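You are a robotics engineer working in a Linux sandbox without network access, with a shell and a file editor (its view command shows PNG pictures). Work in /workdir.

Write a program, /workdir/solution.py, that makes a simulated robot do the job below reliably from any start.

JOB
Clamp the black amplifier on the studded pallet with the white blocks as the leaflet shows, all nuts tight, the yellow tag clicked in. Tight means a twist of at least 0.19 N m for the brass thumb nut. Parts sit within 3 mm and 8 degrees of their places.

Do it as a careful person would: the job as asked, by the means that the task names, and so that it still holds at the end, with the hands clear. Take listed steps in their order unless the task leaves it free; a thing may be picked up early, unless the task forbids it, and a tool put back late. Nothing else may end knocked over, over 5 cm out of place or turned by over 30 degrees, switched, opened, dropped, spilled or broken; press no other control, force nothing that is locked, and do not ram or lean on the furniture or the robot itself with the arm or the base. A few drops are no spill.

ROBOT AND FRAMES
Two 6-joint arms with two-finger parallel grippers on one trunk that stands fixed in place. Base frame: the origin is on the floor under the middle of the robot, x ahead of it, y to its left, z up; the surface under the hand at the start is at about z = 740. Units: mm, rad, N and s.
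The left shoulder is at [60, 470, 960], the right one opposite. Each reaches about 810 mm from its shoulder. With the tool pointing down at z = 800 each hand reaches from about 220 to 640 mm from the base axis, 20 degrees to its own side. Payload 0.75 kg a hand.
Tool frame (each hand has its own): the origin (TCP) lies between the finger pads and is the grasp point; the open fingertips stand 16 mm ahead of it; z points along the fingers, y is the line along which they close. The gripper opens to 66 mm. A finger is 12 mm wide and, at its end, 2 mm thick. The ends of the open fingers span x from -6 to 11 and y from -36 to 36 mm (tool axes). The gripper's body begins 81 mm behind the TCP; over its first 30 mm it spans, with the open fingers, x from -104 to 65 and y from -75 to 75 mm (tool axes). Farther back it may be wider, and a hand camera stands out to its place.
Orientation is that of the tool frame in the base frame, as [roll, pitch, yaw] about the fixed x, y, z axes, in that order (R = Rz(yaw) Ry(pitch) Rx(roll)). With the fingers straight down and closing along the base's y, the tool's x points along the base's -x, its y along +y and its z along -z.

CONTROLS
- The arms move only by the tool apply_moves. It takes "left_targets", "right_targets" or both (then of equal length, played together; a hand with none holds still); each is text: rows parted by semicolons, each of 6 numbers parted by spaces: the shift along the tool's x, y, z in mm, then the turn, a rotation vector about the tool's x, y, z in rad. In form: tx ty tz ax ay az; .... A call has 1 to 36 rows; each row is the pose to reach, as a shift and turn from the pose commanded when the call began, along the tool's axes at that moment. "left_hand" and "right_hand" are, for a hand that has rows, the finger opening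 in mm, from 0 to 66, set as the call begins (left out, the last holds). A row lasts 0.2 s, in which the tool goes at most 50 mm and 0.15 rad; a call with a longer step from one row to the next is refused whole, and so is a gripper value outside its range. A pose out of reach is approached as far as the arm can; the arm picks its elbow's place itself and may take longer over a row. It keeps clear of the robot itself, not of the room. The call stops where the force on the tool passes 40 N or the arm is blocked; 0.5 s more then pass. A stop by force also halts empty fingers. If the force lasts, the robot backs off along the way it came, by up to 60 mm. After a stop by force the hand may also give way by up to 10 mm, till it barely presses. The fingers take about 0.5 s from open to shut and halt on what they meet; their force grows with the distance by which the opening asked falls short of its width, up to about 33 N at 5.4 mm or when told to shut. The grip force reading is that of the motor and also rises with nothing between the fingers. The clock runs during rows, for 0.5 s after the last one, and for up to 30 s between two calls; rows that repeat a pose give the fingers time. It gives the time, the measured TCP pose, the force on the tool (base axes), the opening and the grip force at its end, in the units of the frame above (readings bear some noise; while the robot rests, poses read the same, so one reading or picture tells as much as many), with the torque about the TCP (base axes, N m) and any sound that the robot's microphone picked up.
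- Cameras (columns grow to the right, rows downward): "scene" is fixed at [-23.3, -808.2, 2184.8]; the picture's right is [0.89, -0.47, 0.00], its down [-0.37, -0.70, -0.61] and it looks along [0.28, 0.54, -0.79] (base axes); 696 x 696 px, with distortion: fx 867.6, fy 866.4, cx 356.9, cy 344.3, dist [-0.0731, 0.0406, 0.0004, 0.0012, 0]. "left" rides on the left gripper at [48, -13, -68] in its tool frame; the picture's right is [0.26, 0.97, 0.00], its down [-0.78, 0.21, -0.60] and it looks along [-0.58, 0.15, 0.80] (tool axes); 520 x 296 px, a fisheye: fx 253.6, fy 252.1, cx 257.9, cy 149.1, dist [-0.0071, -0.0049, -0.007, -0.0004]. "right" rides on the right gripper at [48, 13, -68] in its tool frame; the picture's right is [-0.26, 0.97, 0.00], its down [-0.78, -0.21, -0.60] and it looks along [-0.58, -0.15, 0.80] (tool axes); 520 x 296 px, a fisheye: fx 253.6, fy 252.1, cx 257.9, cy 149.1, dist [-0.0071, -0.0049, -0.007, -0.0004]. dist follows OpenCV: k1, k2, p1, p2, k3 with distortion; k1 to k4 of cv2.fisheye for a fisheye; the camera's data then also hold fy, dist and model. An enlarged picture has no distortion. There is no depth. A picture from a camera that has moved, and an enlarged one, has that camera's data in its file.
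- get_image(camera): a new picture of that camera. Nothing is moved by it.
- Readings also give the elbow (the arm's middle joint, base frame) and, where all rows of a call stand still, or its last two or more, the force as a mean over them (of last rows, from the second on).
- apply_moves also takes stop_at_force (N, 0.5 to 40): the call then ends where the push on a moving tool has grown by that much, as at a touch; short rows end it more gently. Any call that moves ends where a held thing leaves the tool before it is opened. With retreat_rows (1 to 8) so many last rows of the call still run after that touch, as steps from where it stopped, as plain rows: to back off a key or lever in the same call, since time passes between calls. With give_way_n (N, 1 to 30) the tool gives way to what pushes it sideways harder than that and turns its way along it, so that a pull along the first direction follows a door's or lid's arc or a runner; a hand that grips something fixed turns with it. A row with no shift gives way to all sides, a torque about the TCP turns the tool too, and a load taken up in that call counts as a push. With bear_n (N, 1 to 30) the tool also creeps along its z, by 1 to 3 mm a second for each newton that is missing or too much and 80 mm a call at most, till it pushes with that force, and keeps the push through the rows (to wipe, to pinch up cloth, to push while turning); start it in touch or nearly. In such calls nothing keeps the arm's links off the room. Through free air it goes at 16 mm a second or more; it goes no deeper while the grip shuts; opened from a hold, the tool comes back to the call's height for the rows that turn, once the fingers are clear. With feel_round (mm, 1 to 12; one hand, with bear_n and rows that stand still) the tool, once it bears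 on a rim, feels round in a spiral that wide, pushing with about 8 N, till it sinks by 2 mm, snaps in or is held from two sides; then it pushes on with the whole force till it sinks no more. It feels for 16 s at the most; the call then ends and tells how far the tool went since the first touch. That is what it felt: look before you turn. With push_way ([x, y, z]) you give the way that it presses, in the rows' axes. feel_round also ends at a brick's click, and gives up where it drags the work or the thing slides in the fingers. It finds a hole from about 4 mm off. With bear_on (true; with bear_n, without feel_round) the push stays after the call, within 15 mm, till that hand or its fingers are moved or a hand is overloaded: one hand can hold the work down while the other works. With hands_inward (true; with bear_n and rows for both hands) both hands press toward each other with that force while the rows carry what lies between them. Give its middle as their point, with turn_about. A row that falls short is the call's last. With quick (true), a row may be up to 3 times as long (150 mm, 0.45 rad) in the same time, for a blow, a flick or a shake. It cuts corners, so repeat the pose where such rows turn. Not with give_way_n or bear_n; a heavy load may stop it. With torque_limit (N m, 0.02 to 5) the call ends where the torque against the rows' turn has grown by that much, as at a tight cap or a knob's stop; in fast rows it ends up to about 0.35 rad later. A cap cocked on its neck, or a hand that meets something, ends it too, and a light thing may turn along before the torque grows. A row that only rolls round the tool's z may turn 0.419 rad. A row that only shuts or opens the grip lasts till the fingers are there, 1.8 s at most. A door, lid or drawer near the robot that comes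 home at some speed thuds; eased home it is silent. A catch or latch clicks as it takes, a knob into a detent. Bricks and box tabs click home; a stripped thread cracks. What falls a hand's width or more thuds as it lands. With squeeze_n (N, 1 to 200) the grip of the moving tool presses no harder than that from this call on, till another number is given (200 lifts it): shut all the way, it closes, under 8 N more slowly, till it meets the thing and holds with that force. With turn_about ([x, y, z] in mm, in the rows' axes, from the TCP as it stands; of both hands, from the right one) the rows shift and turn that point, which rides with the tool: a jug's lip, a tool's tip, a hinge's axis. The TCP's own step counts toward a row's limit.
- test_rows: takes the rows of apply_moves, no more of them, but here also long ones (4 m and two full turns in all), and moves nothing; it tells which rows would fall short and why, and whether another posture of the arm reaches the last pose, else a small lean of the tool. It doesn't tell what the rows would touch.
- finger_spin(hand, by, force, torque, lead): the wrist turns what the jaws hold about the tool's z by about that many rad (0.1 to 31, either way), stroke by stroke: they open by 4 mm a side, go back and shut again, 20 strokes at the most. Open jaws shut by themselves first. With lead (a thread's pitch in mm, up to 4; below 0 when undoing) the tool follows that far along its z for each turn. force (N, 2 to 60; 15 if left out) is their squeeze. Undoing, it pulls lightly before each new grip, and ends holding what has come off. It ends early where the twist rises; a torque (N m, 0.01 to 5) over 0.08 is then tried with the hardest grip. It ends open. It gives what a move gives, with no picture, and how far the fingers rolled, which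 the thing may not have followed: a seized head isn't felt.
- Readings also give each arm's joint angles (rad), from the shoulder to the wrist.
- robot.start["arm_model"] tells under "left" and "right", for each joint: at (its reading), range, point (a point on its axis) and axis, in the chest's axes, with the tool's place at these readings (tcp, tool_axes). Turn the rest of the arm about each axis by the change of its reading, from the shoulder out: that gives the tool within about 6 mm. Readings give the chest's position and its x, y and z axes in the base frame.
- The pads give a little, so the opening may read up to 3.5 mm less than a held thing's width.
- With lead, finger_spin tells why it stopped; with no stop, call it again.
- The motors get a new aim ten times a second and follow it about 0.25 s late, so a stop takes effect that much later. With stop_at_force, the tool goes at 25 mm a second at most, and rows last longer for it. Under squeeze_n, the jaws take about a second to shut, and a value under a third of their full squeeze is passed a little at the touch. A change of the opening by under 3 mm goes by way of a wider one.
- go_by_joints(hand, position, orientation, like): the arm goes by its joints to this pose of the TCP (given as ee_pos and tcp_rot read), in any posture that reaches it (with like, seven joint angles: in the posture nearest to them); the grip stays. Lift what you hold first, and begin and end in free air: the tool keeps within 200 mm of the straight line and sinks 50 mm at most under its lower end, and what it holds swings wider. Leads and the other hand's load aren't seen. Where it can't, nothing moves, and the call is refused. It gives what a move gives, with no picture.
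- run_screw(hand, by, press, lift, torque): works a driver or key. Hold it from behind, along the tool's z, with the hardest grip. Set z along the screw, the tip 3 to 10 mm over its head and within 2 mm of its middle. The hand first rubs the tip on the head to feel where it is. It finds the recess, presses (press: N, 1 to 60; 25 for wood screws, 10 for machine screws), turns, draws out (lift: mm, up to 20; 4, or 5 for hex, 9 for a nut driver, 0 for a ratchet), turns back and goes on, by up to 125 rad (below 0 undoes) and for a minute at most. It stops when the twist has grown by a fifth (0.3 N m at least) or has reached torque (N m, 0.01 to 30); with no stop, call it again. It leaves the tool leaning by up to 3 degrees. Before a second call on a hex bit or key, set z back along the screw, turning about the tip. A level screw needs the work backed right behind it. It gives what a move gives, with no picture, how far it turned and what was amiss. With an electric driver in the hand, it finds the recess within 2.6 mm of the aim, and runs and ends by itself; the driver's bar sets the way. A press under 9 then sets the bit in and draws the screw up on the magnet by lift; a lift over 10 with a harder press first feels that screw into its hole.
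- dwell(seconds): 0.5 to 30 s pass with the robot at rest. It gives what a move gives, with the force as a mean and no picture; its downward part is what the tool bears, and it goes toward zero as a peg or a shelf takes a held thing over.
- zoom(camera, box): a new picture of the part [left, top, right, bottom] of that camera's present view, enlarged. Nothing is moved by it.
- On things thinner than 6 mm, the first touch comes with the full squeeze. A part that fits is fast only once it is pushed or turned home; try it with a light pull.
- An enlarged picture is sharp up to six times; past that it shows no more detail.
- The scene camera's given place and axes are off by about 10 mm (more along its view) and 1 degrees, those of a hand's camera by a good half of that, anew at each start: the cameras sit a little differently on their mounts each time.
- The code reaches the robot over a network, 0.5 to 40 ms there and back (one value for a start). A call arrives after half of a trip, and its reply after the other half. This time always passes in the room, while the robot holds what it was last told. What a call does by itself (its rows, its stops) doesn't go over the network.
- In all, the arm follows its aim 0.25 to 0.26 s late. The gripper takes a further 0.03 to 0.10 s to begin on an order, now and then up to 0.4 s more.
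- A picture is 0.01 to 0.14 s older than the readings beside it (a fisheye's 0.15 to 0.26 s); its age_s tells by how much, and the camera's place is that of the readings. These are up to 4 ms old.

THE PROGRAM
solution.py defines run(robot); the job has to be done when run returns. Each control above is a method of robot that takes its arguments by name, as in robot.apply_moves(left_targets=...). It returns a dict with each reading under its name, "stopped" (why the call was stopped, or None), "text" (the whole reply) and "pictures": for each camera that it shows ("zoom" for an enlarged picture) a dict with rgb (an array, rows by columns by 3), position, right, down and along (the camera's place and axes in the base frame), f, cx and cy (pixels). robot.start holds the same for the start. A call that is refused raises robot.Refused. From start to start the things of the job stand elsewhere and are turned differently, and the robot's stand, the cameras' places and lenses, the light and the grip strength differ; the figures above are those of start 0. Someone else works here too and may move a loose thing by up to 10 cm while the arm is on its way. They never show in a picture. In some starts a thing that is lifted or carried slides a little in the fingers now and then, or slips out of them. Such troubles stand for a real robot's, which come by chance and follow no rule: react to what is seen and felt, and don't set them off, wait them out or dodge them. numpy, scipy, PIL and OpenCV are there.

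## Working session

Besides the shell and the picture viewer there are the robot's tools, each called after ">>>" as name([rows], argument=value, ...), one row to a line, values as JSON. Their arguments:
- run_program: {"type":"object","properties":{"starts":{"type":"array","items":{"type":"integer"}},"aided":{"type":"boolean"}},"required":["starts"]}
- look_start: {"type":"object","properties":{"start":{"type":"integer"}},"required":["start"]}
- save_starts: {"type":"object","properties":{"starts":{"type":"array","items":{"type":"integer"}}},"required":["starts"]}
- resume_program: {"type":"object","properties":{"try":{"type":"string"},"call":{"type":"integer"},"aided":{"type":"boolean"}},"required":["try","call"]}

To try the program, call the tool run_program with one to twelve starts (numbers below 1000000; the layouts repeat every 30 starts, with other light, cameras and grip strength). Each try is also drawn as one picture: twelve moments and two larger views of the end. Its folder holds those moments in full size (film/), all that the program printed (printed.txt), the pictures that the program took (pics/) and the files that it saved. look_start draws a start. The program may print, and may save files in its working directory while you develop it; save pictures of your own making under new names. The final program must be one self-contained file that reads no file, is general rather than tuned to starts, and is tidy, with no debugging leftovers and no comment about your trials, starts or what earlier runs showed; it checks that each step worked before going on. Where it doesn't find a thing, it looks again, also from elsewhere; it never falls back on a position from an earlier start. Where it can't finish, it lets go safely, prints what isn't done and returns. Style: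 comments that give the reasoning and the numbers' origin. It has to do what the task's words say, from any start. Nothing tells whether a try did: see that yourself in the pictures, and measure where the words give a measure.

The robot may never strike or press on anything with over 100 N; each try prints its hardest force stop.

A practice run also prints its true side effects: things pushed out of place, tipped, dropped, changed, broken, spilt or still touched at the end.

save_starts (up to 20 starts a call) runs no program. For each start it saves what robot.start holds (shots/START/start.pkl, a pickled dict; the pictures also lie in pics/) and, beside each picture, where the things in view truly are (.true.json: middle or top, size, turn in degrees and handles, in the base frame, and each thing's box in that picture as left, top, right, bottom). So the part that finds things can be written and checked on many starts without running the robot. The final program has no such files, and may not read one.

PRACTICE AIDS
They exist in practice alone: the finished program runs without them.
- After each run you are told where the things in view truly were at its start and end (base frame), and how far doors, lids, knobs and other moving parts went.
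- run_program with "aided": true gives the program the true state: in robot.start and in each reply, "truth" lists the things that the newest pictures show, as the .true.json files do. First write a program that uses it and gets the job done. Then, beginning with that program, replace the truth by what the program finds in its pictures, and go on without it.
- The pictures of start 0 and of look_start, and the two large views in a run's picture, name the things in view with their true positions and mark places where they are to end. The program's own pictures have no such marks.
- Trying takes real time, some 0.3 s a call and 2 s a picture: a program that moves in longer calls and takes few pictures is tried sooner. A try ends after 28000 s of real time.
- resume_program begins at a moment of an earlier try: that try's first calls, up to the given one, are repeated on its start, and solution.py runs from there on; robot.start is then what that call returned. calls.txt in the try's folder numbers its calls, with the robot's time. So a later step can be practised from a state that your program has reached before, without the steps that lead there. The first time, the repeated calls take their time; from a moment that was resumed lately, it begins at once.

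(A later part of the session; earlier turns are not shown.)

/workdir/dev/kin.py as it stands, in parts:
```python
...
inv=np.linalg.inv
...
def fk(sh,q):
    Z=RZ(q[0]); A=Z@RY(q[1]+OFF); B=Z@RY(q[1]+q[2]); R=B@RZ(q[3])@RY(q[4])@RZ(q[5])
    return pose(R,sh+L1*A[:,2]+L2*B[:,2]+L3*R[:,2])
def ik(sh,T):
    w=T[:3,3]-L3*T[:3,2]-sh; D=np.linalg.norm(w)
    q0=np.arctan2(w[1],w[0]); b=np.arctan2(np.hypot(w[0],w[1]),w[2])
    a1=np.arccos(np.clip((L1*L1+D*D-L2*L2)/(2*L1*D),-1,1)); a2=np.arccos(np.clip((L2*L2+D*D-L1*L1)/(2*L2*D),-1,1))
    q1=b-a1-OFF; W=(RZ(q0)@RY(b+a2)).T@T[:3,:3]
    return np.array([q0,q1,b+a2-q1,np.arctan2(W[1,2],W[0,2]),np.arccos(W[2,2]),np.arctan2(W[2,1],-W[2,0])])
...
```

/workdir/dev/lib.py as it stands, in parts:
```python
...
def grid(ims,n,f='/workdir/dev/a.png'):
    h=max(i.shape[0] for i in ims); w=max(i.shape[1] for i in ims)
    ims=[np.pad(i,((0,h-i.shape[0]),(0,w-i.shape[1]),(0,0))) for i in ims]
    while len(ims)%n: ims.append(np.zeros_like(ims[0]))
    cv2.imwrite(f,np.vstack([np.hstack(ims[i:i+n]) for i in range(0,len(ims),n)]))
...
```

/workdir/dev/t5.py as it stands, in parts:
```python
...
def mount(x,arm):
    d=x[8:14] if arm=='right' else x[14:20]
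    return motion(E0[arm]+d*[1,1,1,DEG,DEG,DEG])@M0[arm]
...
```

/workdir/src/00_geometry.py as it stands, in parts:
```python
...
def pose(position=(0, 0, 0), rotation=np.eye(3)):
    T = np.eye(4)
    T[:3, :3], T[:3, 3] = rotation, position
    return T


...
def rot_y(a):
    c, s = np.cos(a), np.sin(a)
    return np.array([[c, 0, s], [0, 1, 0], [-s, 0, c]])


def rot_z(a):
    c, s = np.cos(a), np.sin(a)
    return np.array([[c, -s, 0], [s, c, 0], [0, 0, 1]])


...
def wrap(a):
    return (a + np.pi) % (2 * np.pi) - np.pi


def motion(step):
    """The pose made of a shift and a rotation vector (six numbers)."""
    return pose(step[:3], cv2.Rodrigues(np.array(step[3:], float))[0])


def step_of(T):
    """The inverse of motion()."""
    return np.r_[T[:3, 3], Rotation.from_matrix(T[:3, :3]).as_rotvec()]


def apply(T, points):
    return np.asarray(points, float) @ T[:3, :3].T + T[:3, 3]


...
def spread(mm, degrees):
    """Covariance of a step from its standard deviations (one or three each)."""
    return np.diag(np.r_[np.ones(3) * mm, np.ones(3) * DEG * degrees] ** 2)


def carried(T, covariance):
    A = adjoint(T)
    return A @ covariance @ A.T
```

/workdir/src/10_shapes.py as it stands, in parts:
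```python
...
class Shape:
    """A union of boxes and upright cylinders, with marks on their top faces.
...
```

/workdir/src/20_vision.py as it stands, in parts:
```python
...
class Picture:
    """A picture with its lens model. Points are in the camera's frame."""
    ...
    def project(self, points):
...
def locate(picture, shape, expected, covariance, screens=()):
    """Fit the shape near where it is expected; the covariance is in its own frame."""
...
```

```bash
cd /workdir && cat dev/kin.py dev/lib.py && cat solution.py | tail -80
```

```text
import numpy as np, cv2, pickle, time
from scipy.spatial.transform import Rotation as Rot
def pose(R=np.eye(3),p=(0,0,0)):
    M=np.eye(4); M[:3,:3]=R; M[:3,3]=p; return M
def RZ(a): c,s=np.cos(a),np.sin(a); return np.array([[c,-s,0],[s,c,0],[0,0,1]])
def RY(a): c,s=np.cos(a),np.sin(a); return np.array([[c,0,s],[0,1,0],[-s,0,c]])
inv=np.linalg.inv
L1,L2,L3,OFF=305.86,300.,199.75,0.196
def fk(sh,q):
    Z=RZ(q[0]); A=Z@RY(q[1]+OFF); B=Z@RY(q[1]+q[2]); R=B@RZ(q[3])@RY(q[4])@RZ(q[5])
    return pose(R,sh+L1*A[:,2]+L2*B[:,2]+L3*R[:,2])
def ik(sh,T):
    w=T[:3,3]-L3*T[:3,2]-sh; D=np.linalg.norm(w)
    q0=np.arctan2(w[1],w[0]); b=np.arctan2(np.hypot(w[0],w[1]),w[2])
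    a1=np.arccos(np.clip((L1*L1+D*D-L2*L2)/(2*L1*D),-1,1)); a2=np.arccos(np.clip((L2*L2+D*D-L1*L1)/(2*L2*D),-1,1))
    q1=b-a1-OFF; W=(RZ(q0)@RY(b+a2)).T@T[:3,:3]
    return np.array([q0,q1,b+a2-q1,np.arctan2(W[1,2],W[0,2]),np.arccos(W[2,2]),np.arctan2(W[2,1],-W[2,0])])
def down(p,yaw=0.,lean=0.): return pose(RZ(yaw)@RY(np.pi-lean),p)
class Arm:
    def __init__(s,robot,name,log):
        s.robot=robot; s.name=name; s.log=log; s.sh=np.array([60,470 if name=='left' else -470,960.]); s.upd(robot.start)
        s.cmd=down(s.T[:3,3]+[0,0,0])
    def upd(s,r):
        s.r=r; s.T=pose(Rot.from_euler('xyz',r[s.name+'_tcp_rot']).as_matrix(),r[s.name+'_ee_pos']); s.q=ik(s.sh,s.T)
    def rows(s,Ts,hand=None,tag='',**kw):
        rows=[]
        for T in Ts:
            D=inv(s.cmd)@T; rows.append(np.r_[D[:3,3],Rot.from_matrix(D[:3,:3]).as_rotvec()])
        a={s.name+'_targets':';'.join(' '.join('%.5f'%x for x in r) for r in rows)}
        if hand is not None: a[s.name+'_hand']=hand
        r=s.robot.apply_moves(**a,**kw); s.cmd=Ts[-1]; s.upd(r)
        s.log.append(dict(tag=tag,arm=s.name,cmd=s.cmd,T=s.T,r={k:v for k,v in r.items() if k!='pictures'}))
        return r
    def go(s,T,step=30,hold=1,**kw):
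        t=T[:3,3]-s.cmd[:3,3]; w=Rot.from_matrix(s.cmd[:3,:3].T@T[:3,:3]).as_rotvec()
        n=max(1,int(np.ceil(max(np.linalg.norm(t)/step,np.linalg.norm(w)/0.14))))
        return s.rows([pose(s.cmd[:3,:3]@Rot.from_rotvec(w*(i+1)/n).as_matrix(),s.cmd[:3,3]+t*(i+1)/n) for i in range(n)]+[T]*hold,**kw)
    def sync(s,T):
        r=s.robot.go_by_joints(hand=s.name,position=list(T[:3,3]),orientation=list(Rot.from_matrix(T[:3,:3]).as_euler('xyz'))); s.cmd=T; s.upd(r)
        s.log.append(dict(tag='sync',arm=s.name,cmd=s.cmd,T=s.T,r={k:v for k,v in r.items() if k!='pictures'}))
import os,glob,pickle,json,sys,time
os.environ['OMP_NUM_THREADS']='1'; os.environ['OPENBLAS_NUM_THREADS']='1'
for _f in sorted(glob.glob('/workdir/src/*.py')): exec(compile(open(_f).read(),_f,'exec'))
np.set_printoptions(suppress=True,linewidth=200,precision=2)
def draw(pic,items,scale=2):
    im=cv2.resize(pic.rgb[:,:,::-1],None,fx=scale,fy=scale,interpolation=cv2.INTER_CUBIC)
    for it in items:
        shape,T=it[:2]; scr=it[2] if len(it)>2 else ()
        px,n,_,ch,sg=edge_pixels(pic,shape,T,scr)
        for p,c,s in zip(px,ch,sg): cv2.circle(im,tuple(np.int32(((p+.5)*scale-.5)*16)),16,[(0,0,255),(255,0,255)][c] if s else (0,200,0),-1,cv2.LINE_AA,4)
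    return im
def grid(ims,n,f='/workdir/dev/a.png'):
    h=max(i.shape[0] for i in ims); w=max(i.shape[1] for i in ims)
    ims=[np.pad(i,((0,h-i.shape[0]),(0,w-i.shape[1]),(0,0))) for i in ims]
    while len(ims)%n: ims.append(np.zeros_like(ims[0]))
    cv2.imwrite(f,np.vstack([np.hstack(ims[i:i+n]) for i in range(0,len(ims),n)]))
def last(k=-1): return sorted(glob.glob('/workdir/runs/*'))[k]
import numpy as np, cv2, pickle, time
from scipy.spatial.transform import Rotation as Rot
def pose(R=np.eye(3),p=(0,0,0)):
    M=np.eye(4); M[:3,:3]=R; M[:3,3]=p; return M
def RZ(a): c,s=np.cos(a),np.sin(a); return np.array([[c,-s,0],[s,c,0],[0,0,1]])
def RY(a): c,s=np.cos(a),np.sin(a); return np.array([[c,0,s],[0,1,0],[-s,0,c]])
inv=np.linalg.inv
L1,L2,L3,OFF=305.86,300.,199.75,0.196
def fk(sh,q):
    Z=RZ(q[0]); A=Z@RY(q[1]+OFF); B=Z@RY(q[1]+q[2]); R=B@RZ(q[3])@RY(q[4])@RZ(q[5])
    return pose(R,sh+L1*A[:,2]+L2*B[:,2]+L3*R[:,2])
def ik(sh,T):
    w=T[:3,3]-L3*T[:3,2]-sh; D=np.linalg.norm(w)
    q0=np.arctan2(w[1],w[0]); b=np.arctan2(np.hypot(w[0],w[1]),w[2])
    a1=np.arccos(np.clip((L1*L1+D*D-L2*L2)/(2*L1*D),-1,1)); a2=np.arccos(np.clip((L2*L2+D*D-L1*L1)/(2*L2*D),-1,1))
    q1=b-a1-OFF; W=(RZ(q0)@RY(b+a2)).T@T[:3,:3]
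    return np.array([q0,q1,b+a2-q1,np.arctan2(W[1,2],W[0,2]),np.arccos(W[2,2]),np.arctan2(W[2,1],-W[2,0])])
def down(p,yaw=0.,lean=0.): return pose(RZ(yaw)@RY(np.pi-lean),p)
class Arm:
    def __init__(s,robot,name,log):
        s.robot=robot; s.name=name; s.log=log; s.sh=np.array([60,470 if name=='left' else -470,960.]); s.upd(robot.start)
        s.cmd=down(s.T[:3,3]+[0,0,0])
    def upd(s,r):
        s.r=r; s.T=pose(Rot.from_euler('xyz',r[s.name+'_tcp_rot']).as_matrix(),r[s.name+'_ee_pos']); s.q=ik(s.sh,s.T)
    def rows(s,Ts,hand=None,tag='',**kw):
        rows=[]
        for T in Ts:
            D=inv(s.cmd)@T; rows.append(np.r_[D[:3,3],Rot.from_matrix(D[:3,:3]).as_rotvec()])
        a={s.name+'_targets':';'.join(' '.join('%.5f'%x for x in r) for r in rows)}
        if hand is not None: a[s.name+'_hand']=hand
        r=s.robot.apply_moves(**a,**kw); s.cmd=Ts[-1]; s.upd(r)
        s.log.append(dict(tag=tag,arm=s.name,cmd=s.cmd,T=s.T,r={k:v for k,v in r.items() if k!='pictures'}))
        return r
    def go(s,T,step=30,hold=1,**kw):
        t=T[:3,3]-s.cmd[:3,3]; w=Rot.from_matrix(s.cmd[:3,:3].T@T[:3,:3]).as_rotvec()
        n=max(1,int(np.ceil(max(np.linalg.norm(t)/step,np.linalg.norm(w)/0.14))))
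        return s.rows([pose(s.cmd[:3,:3]@Rot.from_rotvec(w*(i+1)/n).as_matrix(),s.cmd[:3,3]+t*(i+1)/n) for i in range(n)]+[T]*hold,**kw)
    def sync(s,T):
        r=s.robot.go_by_joints(hand=s.name,position=list(T[:3,3]),orientation=list(Rot.from_matrix(T[:3,:3]).as_euler('xyz'))); s.cmd=T; s.upd(r)
        s.log.append(dict(tag='sync',arm=s.name,cmd=s.cmd,T=s.T,r={k:v for k,v in r.items() if k!='pictures'}))
BAND=np.array([5,12,7,3,4,4])*1e-3
def run(robot):
    log=[]; pics=[]; rng=np.random.default_rng(0)
    L=Arm(robot,'left',log); R=Arm(robot,'right',log)
    L.sync(down([300,400,1000])); R.sync(down([300,-330,1000]))
    pal=[t for t in robot.start['truth'] if 'pallet' in t['name']][0]
    def snap(A,tag,box=None):
        p=robot.zoom(camera=A.name,box=box)['pictures']['zoom'] if box else robot.get_image(camera=A.name)['pictures'][A.name]
        pics.append(dict(tag=tag,arm=A.name,pic=dict(p),T=A.T,cmd=A.cmd,w=A.r[A.name+'_gripper_width'],elbow=A.r[A.name+'_elbow']))
    def settleB(A,T,n,tag):
        qt=ik(A.sh,T)
        for i in range(n):
            qc=ik(A.sh,A.cmd)+(qt-A.q)*(1 if i else 0)
            A.rows([fk(A.sh,qc+a*BAND) for a in (1.2,1.2,-1.1,-1.1,1,1,-.9,-.9,.7,-.6,.4,-.2,0)],tag=f'{tag}{i}'); log[-1]['target']=T
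    def settleA(A,T,n,tag):
        qt=ik(A.sh,T)
        for i in range(n):
            r=np.hypot(*(A.T[:2,3]-A.sh[:2])); sag=np.array([0,.042*r,.01*r,0,2,0])*1e-3
            e=qt-A.q; qc=ik(A.sh,A.cmd); act=abs(e)>np.array([.6,.6,.8,1.5,1.5,3])*1e-3
            want=qt-sag+np.sign(e)*BAND*.8
            new=np.where(e>0,np.maximum(want,qc+e*.7),np.minimum(want,qc+e*.7))
            A.rows([fk(A.sh,np.where(act,new,qc))]*3,tag=f'{tag}{i}'); log[-1]['target']=T
    for A in (R,L):
        s=1 if A is L else -1
        c=np.array(pal['centre'][:2]); rad=np.arctan2(*(c-A.sh[:2])[::-1]); u=np.array([np.cos(rad),np.sin(rad)])
        A.go(down([*(c-60*u),900],rad))
        k=0
        for yaw,lean,z,d in [(0,0,850,60),(.7,0,840,50),(1.4,0,840,50),(2.1,0,840,50),(2.8,0,840,50),(1.4,0,840,50),(0,0,840,50),(-.7,0,840,50),(-1.4,0,840,50),(-2.1,0,840,50),(-2.8,0,840,50),(-1.4,0,870,80),(0,0,830,10),(0,.3,840,0),(0,.6,850,-40),(.6,.4,850,20),(-.6,.4,850,20),(0,-.3,900,120),(0,0,950,160)]:
            T=down([*(c-d*u),z],rad+yaw,lean); A.go(T,tag='go'); log[-1]['target']=T
            (settleA if k%2 else settleB)(A,T,4,'A' if k%2 else 'B'); k+=1
            snap(A,'pose')
            if k in (1,7): snap(A,'zoom',[130,10,410,290])
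        T=down([*(c-50*u),850],rad); A.go(T)
        for j in (0,3,4,5,1,2):
            for d in (.06,-.06):
                q=ik(A.sh,T); q[j]+=d*(.5 if j in (1,2) else 1); A.go(fk(A.sh,q),hold=2); A.go(T,hold=3); snap(A,f'back{j}')
        for w in (66,54,40,25,10):
            A.rows([A.cmd]*5,hand=w); snap(A,'finger',[130,10,410,290]); snap(A,'fingerf')
        A.go(down([300,s*380,1000]),hand=66)
    pickle.dump((log,pics,pal),open('log.pkl','wb'))
```

View /workdir/start0/pics/000_scene.png

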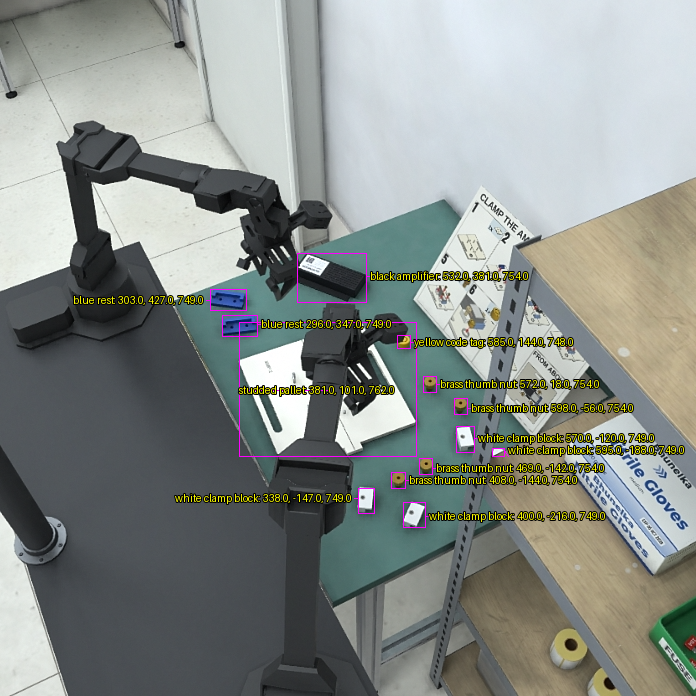

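```bash
cd /workdir && python -c "
import json
for k in ['scene']:
    d=json.load(open(f'shots/0/pics/000_{k}.true.json'))
    print(type(d))
    for t in (d if isinstance(d,list) else d.get('things',d)): print(t)
" | cut -c1-400; cat dev/t5.py | head -60; ls runs/009_start2; head -5 runs/009_start2/calls.txt
```

```text
<class 'dict'>
{'name': 'studded pallet', 'centre': [381.0, 101.0, 762.0], 'size': [294.0, 274.0, 44.0], 'yaw': -95.0, 'tilt': 0, 'foot_top_z': [740.0, 784.0], 'box': [239, 322, 416, 456]}
{'name': 'blue rest', 'centre': [303.0, 427.0, 749.0], 'size': [32.0, 72.0, 19.0], 'yaw': 52.0, 'tilt': 0, 'foot_top_z': [740.0, 759.0], 'box': [210, 289, 246, 310]}
{'name': 'blue rest', 'centre': [296.0, 347.0, 749.0], 'size': [32.0, 72.0, 19.0], 'yaw': 70.0, 'tilt': 0, 'foot_top_z': [740.0, 759.0], 'box': [222, 315, 257, 336]}
{'name': 'black amplifier', 'centre': [532.0, 381.0, 754.0], 'size': [150.0, 84.0, 28.0], 'yaw': 125.0, 'tilt': 0, 'foot_top_z': [740.0, 768.0], 'box': [297, 253, 366, 302]}
{'name': 'white clamp block', 'centre': [338.0, -147.0, 749.0], 'size': [42.0, 26.0, 18.0], 'yaw': -123.0, 'tilt': 0, 'foot_top_z': [740.0, 758.0], 'box': [358, 488, 374, 513]}
{'name': 'white clamp block', 'centre': [570.0, -120.0, 749.0], 'size': [42.0, 26.0, 18.0], 'yaw': -110.0, 'tilt': 0, 'foot_top_z': [740.0, 758.0], 'box': [456, 426, 474, 452]}
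{'name': 'white clamp block', 'centre': [400.0, -216.0, 749.0], 'size': [42.0, 26.0, 18.0], 'yaw': -141.0, 'tilt': 0, 'foot_top_z': [740.0, 758.0], 'box': [403, 502, 425, 527]}
{'name': 'white clamp block', 'centre': [595.0, -188.0, 749.0], 'size': [42.0, 26.0, 18.0], 'yaw': 53.0, 'tilt': 0, 'foot_top_z': [740.0, 758.0], 'box': [492, 448, 504, 456]}
{'name': 'brass thumb nut', 'centre': [408.0, -144.0, 754.0], 'size': [25.0, 25.0, 29.0], 'yaw': -15.0, 'tilt': 0, 'foot_top_z': [740.0, 769.0], 'box': [391, 472, 405, 488]}
{'name': 'brass thumb nut', 'centre': [469.0, -142.0, 754.0], 'size': [25.0, 25.0, 29.0], 'yaw': 78.0, 'tilt': 0, 'foot_top_z': [740.0, 769.0], 'box': [419, 458, 432, 474]}
{'name': 'brass thumb nut', 'centre': [572.0, 18.0, 754.0], 'size': [25.0, 25.0, 29.0], 'yaw': 95.0, 'tilt': 0, 'foot_top_z': [740.0, 769.0], 'box': [423, 376, 436, 392]}
{'name': 'brass thumb nut', 'centre': [598.0, -56.0, 754.0], 'size': [25.0, 25.0, 29.0], 'yaw': -140.0, 'tilt': 0, 'foot_top_z': [740.0, 769.0], 'box': [454, 398, 467, 414]}
{'name': 'yellow code tag', 'centre': [585.0, 144.0, 748.0], 'size': [26.0, 26.0, 16.0], 'yaw': 136.0, 'tilt': 0, 'foot_top_z': [740.0, 756.0], 'box': [397, 335, 410, 348]}
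from lib import *
from scipy.optimize import least_squares
O=pickle.load(open('t1.pkl','rb'))
M0={'right':motion([46.9882, 12.9773, -66.9668, -0.4488, -0.5825, 1.7584]),'left':motion([47.8768, -12.1741, -68.3068, -0.5443, -0.418, 1.2638])}
E0={'right':np.array([-1.12,2.53,-4.4,-0.39*DEG,-0.1*DEG,-0.2*DEG]),'left':np.array([-1.6,3.92,2.6,-0.53*DEG,0.18*DEG,0.2*DEG])}
D=[(o['arm'],o['w'],Picture(o['pic'])) for o in O if o['tag']=='finger' and o['w']>20]
names='xa xb g t ka kb ky gk'.split(); x0=np.array([7,-5,0,2,.35,.3,.35,0])
def lines(x,w):
    xa,xb,g,t,ka,kb,ky,gk=x[:8]; out=[]
    for s in (1,-1):
        y=s*(w/2+g)
        out+=[((xa-1.5,y,16),(xb+1.5,y,16)),((xb-kb*2,y+s*gk*2,14),(xb-kb*45,y+s*gk*45,-29)),((xa+ka*2,y+s*(t+ky*2),14),(xa+ka*30,y+s*(t+ky*30),-14)),((xa+ka*4,y+s*gk*4,12),(xa+ka*30,y+s*gk*30,-14))]
    return np.concatenate([np.linspace(a,b,14) for a,b in out])
def mount(x,arm):
    d=x[8:14] if arm=='right' else x[14:20]
    return motion(E0[arm]+d*[1,1,1,DEG,DEG,DEG])@M0[arm]
# corner start values
pts={('right',66):[(98,213),(114,241),(340,152),(342,187)],('right',25):[(167,196),(180,225),(260,172),(264,205)],('left',66):[(88,157),(88,194),(345,217),(331,247)],('left',25):[(174,177),(170,208),(273,201),(262,231)]}
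def r0(x):
    r=[]
    for arm,w,p in D:
        k=(arm,int(round(w)))
        if k in pts:
            y=w/2+x[2]; P=np.array([(x[0],-y,16),(x[1],-y,16),(x[0],y,16),(x[1],y,16)])
            r.append((p.project(apply(inv(mount(x,arm)),P))-pts[k]).ravel())
    return np.r_[np.concatenate(r),x[8:]*np.tile([5,5,1,10,10,10],2),(x[2:8]-x0[2:8])*.1]
s=least_squares(r0,np.r_[x0,np.zeros(12)]); x=s.x; print(x,abs(s.fun).max())
for rad in (40,25,15,8,4,2):
    obs=[]
    for arm,w,p in D:
        px=p.project(apply(inv(mount(x,arm)),lines(x,w))).reshape(8,14,2); t=px[:,-1]-px[:,0]; n=np.repeat(t[:,::-1]*[1,-1]/norm(t,axis=1)[:,None],14,0); px=px.reshape(-1,2)
        off=np.arange(-rad,rad+.1,.25); pr=sample(p.channels,px[:,None]+off[:,None]*n[:,None])[...,0]; g=abs(np.gradient(pr,axis=1)); i=g.argmax(1)
        ok=p.shows(px)&(g.max(1)>.25)&(np.repeat(np.arange(8)%4,14)!=3); obs.append((px+off[i][:,None]*n,n,ok))
    def r1(x):
        return np.r_[np.concatenate([((p.project(apply(inv(mount(x,arm)),lines(x,w)))-a)*n).sum(1)[ok] for (arm,w,p),(a,n,ok) in zip(D,obs)]),x[8:]*np.tile([5,5,1,10,10,10],2),r0(x)[:32]*.5]
    s=least_squares(r1,x,loss='cauchy',f_scale=rad/4); x=s.x
print(dict(zip(names,x.round(3).tolist())),x[8:],np.median(abs(s.fun)))
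ims=[]
for arm,w,p in D[::3]:
    im=np.uint8(np.clip(255*(p.rgb[:,:,::-1]/120.)**.8,0,255)).copy()
    for u in p.project(apply(inv(mount(x,arm)),lines(x,w))): cv2.circle(im,tuple(np.int32(u*16)),20,(0,0,255),-1,cv2.LINE_AA,4)
    ims.append(im)
grid(ims,3)
calls.txt
film
film.png
log.pkl
pics
printed.txt
solution.py
1 1.7 s go_by_joints
2 3.3 s go_by_joints
3 6.0 s apply_moves
4 7.1 s apply_moves
5 10.3 s apply_moves
```

```bash
cd /workdir/dev && cat > t6.py <<'E'
from lib import *
import kin
log,pics,pal=pickle.load(open('../runs/009_start2/log.pkl','rb'))
print(log[5]['r'])
for arm in ('left','right'):
    D=[];P=[]
    sh=np.array([60,470 if arm=='left' else -470,960.])
    for l in log:
        if l['arm']!=arm: continue
        j=np.array(l['r'][arm+'_joint angles']); j=j[[0,1,3,4,5,6]]*([-1,1,1,-1,1,-1] if arm=='left' else 1)
        D.append(wrap(j-kin.ik(sh,l['T']))); P.append(np.r_[kin.fk(sh,j)[:3,3]-l['T'][:3,3],step_of(inv(l['T'])@kin.fk(sh,j))[3:]*1000])
    D=np.array(D)*1000;P=np.array(P); print(arm,D.mean(0),D.std(0),'\n',P.mean(0),P.std(0))
print({k:v for k,v in pics[0]['pic'].items() if k!='rgb'})
E
python t6.py
```

```text
{'stopped': None, 'text': "clock: 13.4\nleft_ee_pos: [298.5, 399.6, 995.4]\nleft_tcp_rot: [3.138, -0.017, 3.14]\nleft_wrist_force: [1.8, -1.4, 0.0]\nleft_ft_torque: [0.02, 0.03, 0.02]\nleft_gripper_width: 66.3\nleft_grasp_force: 0.0\nleft_joint angles: [0.286, -0.326, 0.0, 2.126, 0.002, 1.361, 0.283]\nleft_elbow: [25.9, 482.6, 1261.1]\nright_ee_pos: [359.9, -55.9, 848.6]\nright_tcp_rot: [-3.142, -0.005, -2.199]\nright_wrist_force: [-0.7, -0.3, -1.1]\nright_ft_torque: [-0.06, 0.01, 0.01]\nright_gripper_width: 66.0\nright_grasp_force: 0.0\nright_joint angles: [0.944, 0.67, 0.0, 1.276, 0.0, 1.201, 0.0]\nright_elbow: [196.6, -283.0,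 1160.1]\nright joints allow a turn about the tool's z of: [2.967, -2.967]\nchest position: [-0.0, 0.1, 960.0]\nchest axes: [[1.0, 0.0, 0.0], [0.0, 1.0, 0.0], [0.0, 0.0, 1.0]]", 'clock': 13.4, 'left_ee_pos': [298.5, 399.6, 995.4], 'left_tcp_rot': [3.138, -0.017, 3.14], 'left_wrist_force': [1.8, -1.4, 0.0], 'left_ft_torque': [0.02, 0.03, 0.02], 'left_gripper_width': 66.3, 'left_grasp_force': 0.0, 'left_joint angles': [0.286, -0.326, 0.0, 2.126, 0.002, 1.361, 0.283], 'left_elbow': [25.9, 482.6, 1261.1], 'right_ee_pos': [359.9, -55.9, 848.6], 'right_tcp_rot': [-3.142, -0.005, -2.199], 'right_wrist_force': [-0.7, -0.3, -1.1], 'right_ft_torque': [-0.06, 0.01, 0.01], 'right_gripper_width': 66.0, 'right_grasp_force': 0.0, 'right_joint angles': [0.944, 0.67, 0.0, 1.276, 0.0, 1.201, 0.0], 'right_elbow': [196.6, -283.0, 1160.1], "right joints allow a turn about the tool's z of": [2.967, -2.967], 'chest position': [-0.0, 0.1, 960.0], 'chest axes': [[1.0, 0.0, 0.0], [0.0, 1.0, 0.0], [0.0, 0.0, 1.0]], 'truth': [{'name': 'studded pallet', 'centre': [397.0, -7.0, 762.0], 'size': [294.0, 274.0, 44.0], 'yaw': -90.0, 'tilt': 0, 'foot_top_z': [740.0, 784.0]}, {'name': 'blue rest', 'centre': [292.0, 278.0, 749.0], 'size': [32.0, 72.0, 19.0], 'yaw': 146.0, 'tilt': 0, 'foot_top_z': [740.0, 759.0]}, {'name': 'blue rest', 'centre': [317.0, 181.0, 749.0], 'size': [32.0, 72.0, 19.0], 'yaw': 101.0, 'tilt': 0, 'foot_top_z': [740.0, 759.0]}, {'name': 'black amplifier', 'centre': [466.0, 308.0, 754.0], 'size': [150.0, 84.0, 28.0], 'yaw': 42.0, 'tilt': 0, 'foot_top_z': [740.0, 768.0]}, {'name': 'white clamp block', 'centre': [453.0, -276.0, 749.0], 'size': [42.0, 26.0, 18.0], 'yaw': 169.0, 'tilt': 0, 'foot_top_z': [740.0, 758.0]}, {'name': 'white clamp block', 'centre': [346.0, -223.0, 749.0], 'size':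 [42.0, 26.0, 18.0], 'yaw': 97.0, 'tilt': 0, 'foot_top_z': [740.0, 758.0]}, {'name': 'white clamp block', 'centre': [583.0, -273.0, 749.0], 'size': [42.0, 26.0, 18.0], 'yaw': -134.0, 'tilt': 0, 'foot_top_z': [740.0, 758.0]}, {'name': 'white clamp block', 'centre': [292.0, -251.0, 749.0], 'size': [42.0, 26.0, 18.0], 'yaw': -12.0, 'tilt': 0, 'foot_top_z': [740.0, 758.0]}, {'name': 'brass thumb nut', 'centre': [403.0, -338.0, 754.0], 'size': [25.0, 25.0, 29.0], 'yaw': 143.0, 'tilt': 0, 'foot_top_z': [740.0, 769.0]}, {'name': 'brass thumb nut', 'centre': [525.0, -195.0, 754.0], 'size': [25.0, 25.0, 29.0], 'yaw': -129.0, 'tilt': 0, 'foot_top_z': [740.0, 769.0]}, {'name': 'brass thumb nut', 'centre': [661.0, -261.0, 754.0], 'size': [25.0, 25.0, 29.0], 'yaw': -133.0, 'tilt': 0, 'foot_top_z': [740.0, 769.0]}, {'name': 'brass thumb nut', 'centre': [464.0, -204.0, 754.0], 'size': [25.0, 25.0, 29.0], 'yaw': 133.0, 'tilt': 0, 'foot_top_z': [740.0, 769.0]}, {'name': 'yellow code tag', 'centre': [578.0, 117.0, 748.0], 'size': [26.0, 26.0, 16.0], 'yaw': 179.0, 'tilt': 0, 'foot_top_z': [740.0, 756.0]}, {'name': 'leaflet', 'centre': [772.0, 47.0, 873.0], 'size': [420.0, 193.0, 265.0], 'yaw': -89.0, 'tilt': 0, 'foot_top_z': [740.0, 1005.0]}]}
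left [ 0.15  0.19 -0.44 -0.22  0.49  0.81] [0.65 0.87 1.31 1.04 1.25 1.25] 
 [0.04 0.01 0.02 0.04 0.74 0.57] [0.31 0.27 0.37 0.8  1.03 1.05]
right [-0.06  0.29 -0.56 -0.    0.84 -0.9 ] [0.58 0.88 1.19 0.92 1.18 1.01] 
 [ 0.01 -0.04  0.01  0.04  0.71 -0.81] [0.24 0.25 0.37 0.82 1.02 0.9 ]
{'position': array([324.6, -84.5, 918. ]), 'right': array([-0.63,  0.78,  0.  ]), 'down': array([0.62, 0.5 , 0.6 ]), 'along': array([ 0.47,  0.38, -0.8 ]), 'f': 253.6, 'cx': 257.9, 'cy': 149.1, 'fy': 252.1, 'dist': array([-0.01, -0.  , -0.01, -0.  ]), 'model': 'fisheye', 'age_s': 0.182}
```

```bash
cd /workdir/dev && cat > t7.py <<'E'
from lib import *
O=pickle.load(open('t1.pkl','rb'))
ims=[o['pic']['rgb'][:,:,::-1] for o in O if o['tag']=='fingerf']
grid([ims[i] for i in (0,2,3,5,7,9)],3)
print([(o['arm'],o['w']) for o in O if o['tag']=='fingerf'], O[0].keys())
E
python t7.py; cat t4.py
```

```text
[('right', 66.0), ('right', 54.1), ('right', 39.9), ('right', 24.9), ('right', 10.1), ('left', 66.3), ('left', 54.1), ('left', 39.9), ('left', 25.0), ('left', 10.4)] dict_keys(['tag', 'arm', 'pic', 'T', 'cmd', 'w', 'elbow', 'C', 'share', 'cov', 'read'])
from lib import *
O=pickle.load(open('t1.pkl','rb'))
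for h in ('left','right'):
    S=[]
    for s in range(30):
        d=pickle.load(open(f'../shots/{s}/start.pkl','rb'))
        S.append(step_of(inv(pose(d[h+'_ee_pos'],Rotation.from_euler('xyz',d[h+'_tcp_rot']).as_matrix()))@Picture(d['pictures'][h]).pose))
    M=motion(np.mean(S,0)); print(M.round(4).tolist(), Rotation.from_matrix(M[:3,:3]).as_euler('ZXZ',degrees=True))
ims=[]
for o in O:
    if o['tag']=='finger' and round(o['w']) in (66,65,25,24,26):
        print(o['w'],o['pic']['f'],o['pic']['cx'],o['pic']['cy'])
        im=np.uint8(np.clip(255*(o['pic']['rgb'][:,:,::-1]/120.)**.8,0,255)); 
        for k in range(0,520,50):
            cv2.line(im,(k,0),(k,8),(0,0,255)); cv2.putText(im,str(k),(k,20),0,.35,(0,0,255)); cv2.line(im,(0,k),(8,k),(0,0,255)); cv2.putText(im,str(k),(10,k),0,.35,(0,0,255))
        ims.append(im)
grid(ims,4)
```

View /workdir/dev/a.png

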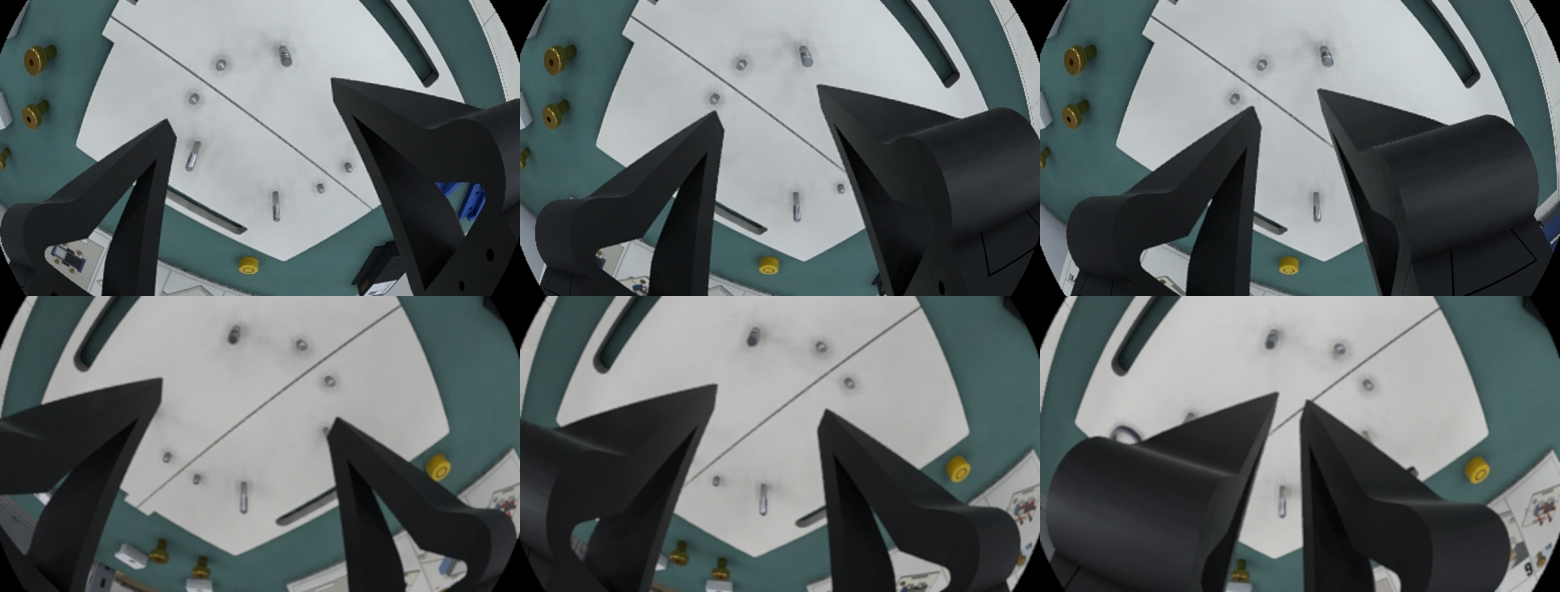

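```bash
cd /workdir && ls runs/009_start2/pics | head -5; cat > src/30_arm.py <<'E'
# ---------------------------------------------------------------------------
# An arm: its geometry, its hidden errors, and moving it in spite of friction.
# ---------------------------------------------------------------------------

# Link lengths and the elbow's offset angle, from robot.start["arm_model"].
UPPER_ARM, FOREARM, HAND, BEND = 305.86, 300.0, 199.75, 0.196
# The joints' ranges less a margin. The elbow is kept from stretching fully
# and the wrist from lining up with the forearm, where control gets poor.
JOINT_LOW = np.array([-2.9, -1.7, BEND + 0.22, -2.0, 0.25, -2.9])
JOINT_HIGH = np.array([2.9, 1.17, 2.9, 2.0, 2.1, 2.9])
# How far each joint's aim must lead before friction lets it move (measured).
DEAD_BAND = np.array([5, 12, 7, 3, 4, 4]) * 1e-3
OPEN, FINGER_TIP = 66.0, 16.0


def forward(shoulder, q):
    base = rot_z(q[0])
    upper, fore = base @ rot_y(q[1] + BEND), base @ rot_y(q[1] + q[2])
    R = fore @ rot_z(q[3]) @ rot_y(q[4]) @ rot_z(q[5])
    return pose(shoulder + UPPER_ARM * upper[:, 2] + FOREARM * fore[:, 2] + HAND * R[:, 2], R)


def inverse(shoulder, T):
    """The elbow-up joints for T; out of reach, the elbow comes out straight."""
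    wrist = T[:3, 3] - HAND * T[:3, 2] - shoulder
    span = norm(wrist)
    turn, slope = np.arctan2(wrist[1], wrist[0]), np.arctan2(np.hypot(*wrist[:2]), wrist[2])
    near, far = (np.arccos(min(1, (a * a + span * span - b * b) / (2 * a * span)))
                 for a, b in ((UPPER_ARM, FOREARM), (FOREARM, UPPER_ARM)))
    W = (rot_z(turn) @ rot_y(slope + far)).T @ T[:3, :3]
    return np.array([turn, slope - near - BEND, near + far + BEND, np.arctan2(W[1, 2], W[0, 2]),
                     np.arccos(np.clip(W[2, 2], -1, 1)), np.arctan2(W[2, 1], -W[2, 0])])


def pointing(position, heading, lean=0.0, roll=0.0):
    """A tool that points down, leans towards the heading, and is rolled about its own z."""
    return pose(position, rot_z(heading) @ rot_y(np.pi - lean) @ rot_z(roll))


class Arm:
    """Poses given to and by an arm are true ones: its known errors are taken out."""

    def __init__(self, robot, name):
        self.robot, self.name = robot, name
        self.side = 1 if name == "left" else -1
        self.shoulder = np.array([60.0, 470.0 * self.side, 960.0])
        # Six joint offsets, then the step by which the camera is off its mount.
        self.errors = np.zeros(12)
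        self.mount = pose((47.55, -12.6 * self.side, -67.6), Rotation.from_euler(
            "ZXZ", (-90 - 14.83 * self.side, 36.64, 180), degrees=True).as_matrix())
        self.mirror = np.array([-self.side, 1, 1, -self.side, 1, -self.side])
        self.read(robot.start)
        self.aim, self.aim_known = self.q.copy(), False

    def read(self, reply):
        self.reply = reply
        self.q = np.delete(reply[self.name + "_joint angles"], 2) * self.mirror
        self.opening = reply[self.name + "_gripper_width"]
        self.force = np.array(reply[self.name + "_wrist_force"])
        return reply

    def tool(self, q=None, errors=None):
        errors = self.errors if errors is None else errors
        return forward(self.shoulder, (self.q if q is None else q) + errors[:6])

    def eye(self, errors=None):
        """The camera's pose in the tool's frame."""
        return self.mount @ motion((self.errors if errors is None else errors)[6:])

    def joints(self, T):
        q = inverse(self.shoulder, T) - self.errors[:6]
        return np.r_[q[:5], wrap(q[5])]

    def reaches(self, T):
        true = inverse(self.shoulder, T)
        q = self.joints(T)
        return true[2] > JOINT_LOW[2] and (q > JOINT_LOW).all() and (q < JOINT_HIGH).all()

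    def heading(self, point):
        return np.arctan2(point[1] - self.shoulder[1], point[0] - self.shoulder[0])

    def radius(self, point):
        return norm(np.asarray(point)[:2] - self.shoulder[:2])

    def sag(self, q):
        """How far the soft joints hang below their aim (measured; it grows with the reach)."""
        radius = self.radius(forward(self.shoulder, q)[:3, 3])
        return np.array([0, 0.042 * radius, 0.01 * radius, 0, 2, 0]) * 1e-3

    def play(self, aims, opening=None, **options):
        """Send rows that take the joints' aims through the given values."""
        for first in range(0, len(aims), 36):
            part = aims[first:first + 36]
            back = inv(forward(self.shoulder, self.aim))
            rows = [" ".join(f"{v:.5f}" for v in step_of(back @ forward(self.shoulder, q))) for q in part]
            arguments = {self.name + "_targets": ";".join(rows), **options}
            if opening is not None:
                arguments[self.name + "_hand"] = float(np.clip(opening, 0, OPEN))
            reply = self.read(self.robot.apply_moves(**arguments))
            self.aim = part[-1]
            if reply["stopped"] or "bear_n" in options:
                self.lose_aim()
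                break
        return reply

    def lose_aim(self):
        """The robot has changed its aim by itself; guess it from where the joints are."""
        self.aim, self.aim_known = self.q - self.sag(self.q), False

    def set_aim(self):
        """Rows are relative, so a lost aim is set anew, in free air, by an absolute move."""
        if not self.aim_known:
            T = forward(self.shoulder, self.aim)
            try:
                self.read(self.robot.go_by_joints(
                    hand=self.name, position=T[:3, 3].tolist(),
                    orientation=Rotation.from_matrix(T[:3, :3]).as_euler("xyz").tolist(),
                    like=np.insert(self.aim * self.mirror, 2, 0).tolist()))
                self.aim_known = True
            except self.robot.Refused:
                pass

    def line(self, start, end, step):
        """Aims along a straight line; the joints lead the turn, so it keeps to their ranges."""
        a, b = forward(self.shoulder, start), forward(self.shoulder, end)
        turn = abs(end - start)
        count = int(max(norm(b[:3, 3] - a[:3, 3]) / step, turn[:5].max() / 0.1,
                        (turn[3:].sum() + turn[0] + abs((end - start)[1:3].sum())) / 0.14)) + 1
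        aims = []
        for s in np.arange(1, count) / count:
            between = start + s * (end - start)
            T = pose(a[:3, 3] + s * (b[:3, 3] - a[:3, 3]), forward(self.shoulder, between)[:3, :3])
            q = inverse(self.shoulder, T)
            aims.append(q if q[2] > BEND + 0.1 and abs(q - between).max() < 1 else between)
        return aims + [end]

    def go(self, *poses, step=40.0, rest=1, **options):
        """Go through the poses, to within some mm."""
        aims = [self.aim]
        for T in poses:
            q = self.joints(T)
            aims += self.line(aims[-1], q - self.sag(q), step)
        return self.play(aims[1:] + [aims[-1]] * rest, **options)

    def miss(self, T):
        """How far the tool is from T, as a step in the base's axes."""
        now = self.tool()
        return np.r_[T[:3, 3] - now[:3, 3], Rotation.from_matrix(T[:3, :3] @ now[:3, :3].T).as_rotvec()]

    def settle(self, T, within=0.8, tries=4):
        """Come to T closely: each joint that is off gets an aim just past its dead band."""
        q = self.joints(T)
        for _ in range(tries):
            miss = self.miss(T)
            if norm(miss[:2]) < within and abs(miss[2]) < 2 * within and norm(miss[3:]) < 0.012:
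                break
            off = q - self.q
            lead = q - self.sag(q) + 0.8 * DEAD_BAND * np.sign(off)
            further = self.aim + 0.7 * off
            aim = np.where(off > 0, np.maximum(lead, further), np.minimum(lead, further))
            aim = np.where(abs(off) > np.array([0.6, 0.6, 0.8, 1.5, 1.5, 3]) * 1e-3, aim, self.aim)
            if self.play(self.line(self.aim, aim, 30) + [aim] * 2)["stopped"]:
                break

    def grip(self, opening, **options):
        return self.play([self.aim] * 4, opening, **options)

    def look(self, box=None):
        """A picture, or an enlarged part of it, with the fingers masked out."""
        if box is None:
            reply = self.robot.get_image(camera=self.name)
        else:
            reply = self.robot.zoom(camera=self.name, box=box)
        self.read(reply)
        picture = Picture(reply["pictures"][self.name if box is None else "zoom"])
        # An enlarged picture may look another way than the camera does.
        picture.q, picture.opening = self.q, self.opening
        picture.pose = self.tool() @ self.eye()
        return picture
E
cat > dev/t8.py <<'E'
from lib import *
O=pickle.load(open('t1.pkl','rb'))
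z=[o for o in O if o['tag']=='finger'][0]; f=[o for o in O if o['tag']=='fingerf'][0]
print({k:v for k,v in z['pic'].items() if k!='rgb'}); print({k:v for k,v in f['pic'].items() if k!='rgb'})
np.set_printoptions(precision=5); print(inv(Picture(f['pic']).pose)@Picture(z['pic']).pose, z['pic']['right'])
E
cd dev; python t8.py; cat ../runs/009_start2/pics/$(ls ../runs/009_start2/pics | grep json | head -1)
```

```text
000_left.json
000_left.png
000_right.json
000_right.png
000_scene.json
{'position': array([328.8, -78.7, 910.3]), 'right': array([-0.63,  0.78, -0.  ]), 'down': array([0.63, 0.51, 0.58]), 'along': array([ 0.46,  0.37, -0.81]), 'f': 353.4, 'cx': 231.2, 'cy': 257.6, 'age_s': 0.194}
{'position': array([328.8, -78.7, 910.3]), 'right': array([-0.63,  0.78, -0.  ]), 'down': array([0.63, 0.51, 0.58]), 'along': array([ 0.46,  0.37, -0.81]), 'f': 253.6, 'cx': 257.9, 'cy': 149.1, 'fy': 252.1, 'dist': array([-0.01, -0.  , -0.01, -0.  ]), 'model': 'fisheye', 'age_s': 0.2}
[[ 1. -0. -0.  0.]
 [ 0.  1.  0.  0.]
 [ 0.  0.  1.  0.]
 [ 0.  0.  0.  1.]] [-0.6298  0.7768 -0.0034]
{"position": [282.1, 118.8, 1106.4], "right": [-0.2531, 0.9673, 0.0203], "down": [0.7846, 0.193, 0.5891], "along": [0.566, 0.1651, -0.8077], "f": 253.6, "cx": 257.9, "cy": 149.1, "fy": 252.1, "dist": [-0.0071, -0.0049, -0.007, -0.0004], "model": "fisheye", "age_s": 0.186}
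```

```bash
cd /workdir && cat > src/25_fingers.py <<'E'
class Fingers:
    """Both fingers at an opening, in the tool's frame (measured in the hand's pictures).

    Each is a wedge: 9.8 mm wide and 2 mm thick at its tip, and growing from there.
    """

    def __init__(self, opening):
        self.inner = opening / 2 + 0.1

    def section(self, back):
        """Low and high x, inner and outer |y| at so many mm behind the tip."""
        return -1.9 - 0.355 * back, 7.9 + 0.2 * back, self.inner + 0.1 * back, self.inner + 2.06 + 0.437 * back

    def edges(self, eye):
        """Their outline, in the form of Shape.edges."""
        rows = []
        for s in (1, -1):
            def corner(back, i, j):
                section = self.section(back)
                return np.array([section[i], s * section[j], FINGER_TIP - back])
            for a, b, inward in ((corner(0, 0, 2) + (1.5, 0, 0), corner(0, 1, 2) - (1.5, 0, 0), (0, 0, -1)),
                                 (corner(2, 0, 2), corner(45, 0, 2), (1, 0, 0)),
                                 (corner(2, 1, 3), corner(30, 1, 3), (0, -s, 0))):
                rows += [[*point, *(b - a) / norm(b - a), *inward, LIGHT, -1] for point in np.linspace(a, b, 14)]
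        return np.array(rows)

    def mask(self, picture, eye):
        """Strike the fingers and their knuckles from the picture's open part."""
        for s in (1, -1):
            for backs in zip(range(0, 70, 10), range(10, 80, 10)):
                corners = []
                for back in backs:
                    x0, x1, y0, y1 = self.section(back)
                    knuckle = np.clip(back - 30, 0, 14)
                    corners += [(x, s * y, FINGER_TIP + 0.5 - back) for x in np.linspace(x0 - 0.6, x1 + 0.6, 3)
                                for y in np.linspace(y0 - 0.6, y1 + 0.6 + 1.6 * knuckle, 4)]
                points = apply(inv(eye), corners)
                points[:, 2] = np.maximum(points[:, 2], 5)
                cv2.fillConvexPoly(picture.open, cv2.convexHull(picture.project(points).astype(np.int32)), 0)


E
cat > dev/t9.py <<'E'
from lib import *
O=pickle.load(open('t1.pkl','rb'))
class R: start=pickle.load(open('../shots/2/start.pkl','rb'))
ims=[]
for o in O:
    if o['tag'] in('finger','fingerf'):
        A=Arm(R,o['arm']); p=Picture(o['pic']); F=Fingers(o['w'])
        t=time.time(); fit=locate(p,F,inv(A.mount),carried(A.mount,spread(3,1)))
        print(o['arm'],o['tag'],o['w'],step_of(inv(A.mount)@inv(fit.T))/[1,1,1,DEG,DEG,DEG],fit.matched,fit.visible,np.sqrt(np.diag(fit.covariance))/[1,1,1,DEG,DEG,DEG])
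        if o['tag']=='fingerf':
            F.mask(p,inv(fit.T)); im=p.rgb[:,:,::-1].copy(); im[p.open==0,2]=120; ims.append(im)
grid([ims[i] for i in (0,2,3,5,7,9)],3)
E
cd dev; python t9.py
```

```text
right finger 66.0 [ 2.68  2.6  -2.17 -0.24  0.23  0.26] 81 81 [0.07 0.09 0.16 0.23 0.28 0.17]
right fingerf 66.0 [ 2.72  2.57 -1.93 -0.27  0.29  0.24] 84 84 [0.11 0.13 0.24 0.32 0.38 0.24]
right finger 54.1 [ 2.74  2.88 -2.46 -0.1   0.2   0.22] 83 83 [0.09 0.08 0.2  0.25 0.3  0.19]
right fingerf 54.1 [ 2.57  2.74 -2.15 -0.19  0.38  0.27] 84 84 [0.12 0.12 0.28 0.34 0.41 0.28]
right finger 39.9 [ 2.64  3.03 -2.27  0.02  0.24  0.21] 84 84 [0.1  0.07 0.25 0.24 0.29 0.23]
right fingerf 39.9 [ 2.58  2.86 -1.9  -0.06  0.36  0.21] 84 84 [0.15 0.1  0.35 0.32 0.41 0.31]
right finger 24.9 [ 2.67  3.17 -2.69  0.06  0.23  0.25] 69 84 [0.19 0.11 0.49 0.28 0.29 0.32]
right fingerf 24.9 [ 2.44  2.84 -1.86 -0.05  0.43  0.2 ] 70 84 [0.27 0.16 0.7  0.36 0.41 0.43]
right finger 10.1 [ 1.79  2.49 -0.97 -0.06  0.59 -0.19] 55 84 [0.84 0.43 2.11 0.41 0.36 0.74]
right fingerf 10.1 [ 2.17  2.35 -0.22 -0.07  0.46 -0.15] 54 84 [0.9  0.46 2.27 0.47 0.44 0.77]
left finger 66.3 [ 2.96  0.57  2.53 -0.23  0.39  0.61] 75 75 [0.07 0.12 0.14 0.29 0.36 0.21]
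left fingerf 66.3 [ 2.98  0.6   2.86 -0.17  0.48  0.67] 84 84 [0.1  0.14 0.2  0.33 0.38 0.25]
left finger 54.1 [ 2.76  0.75  2.76 -0.07  0.52  0.61] 81 81 [0.07 0.09 0.17 0.26 0.32 0.21]
left fingerf 54.1 [ 2.98  0.6   2.99 -0.17  0.49  0.65] 84 84 [0.11 0.12 0.24 0.32 0.38 0.27]
left finger 39.9 [2.81 0.89 3.02 0.08 0.51 0.6 ] 84 84 [0.09 0.08 0.21 0.26 0.28 0.24]
left fingerf 39.9 [ 2.99  0.62  3.32 -0.1   0.5   0.62] 84 84 [0.13 0.1  0.3  0.32 0.38 0.32]
left finger 25.0 [2.78 1.06 2.41 0.11 0.54 0.57] 84 84 [0.13 0.07 0.32 0.26 0.28 0.33]
left fingerf 25.0 [2.81 0.89 2.95 0.05 0.62 0.62] 84 84 [0.19 0.1  0.46 0.35 0.4  0.45]
left finger 10.4 [ 2.41  2.21 -2.65  0.22  0.82  0.3 ] 69 84 [0.49 0.19 1.2  0.35 0.32 0.68]
left fingerf 10.4 [ 2.95  1.54 -0.17  0.1   0.6   0.52] 69 84 [0.63 0.22 1.5  0.4  0.43 0.74]
```

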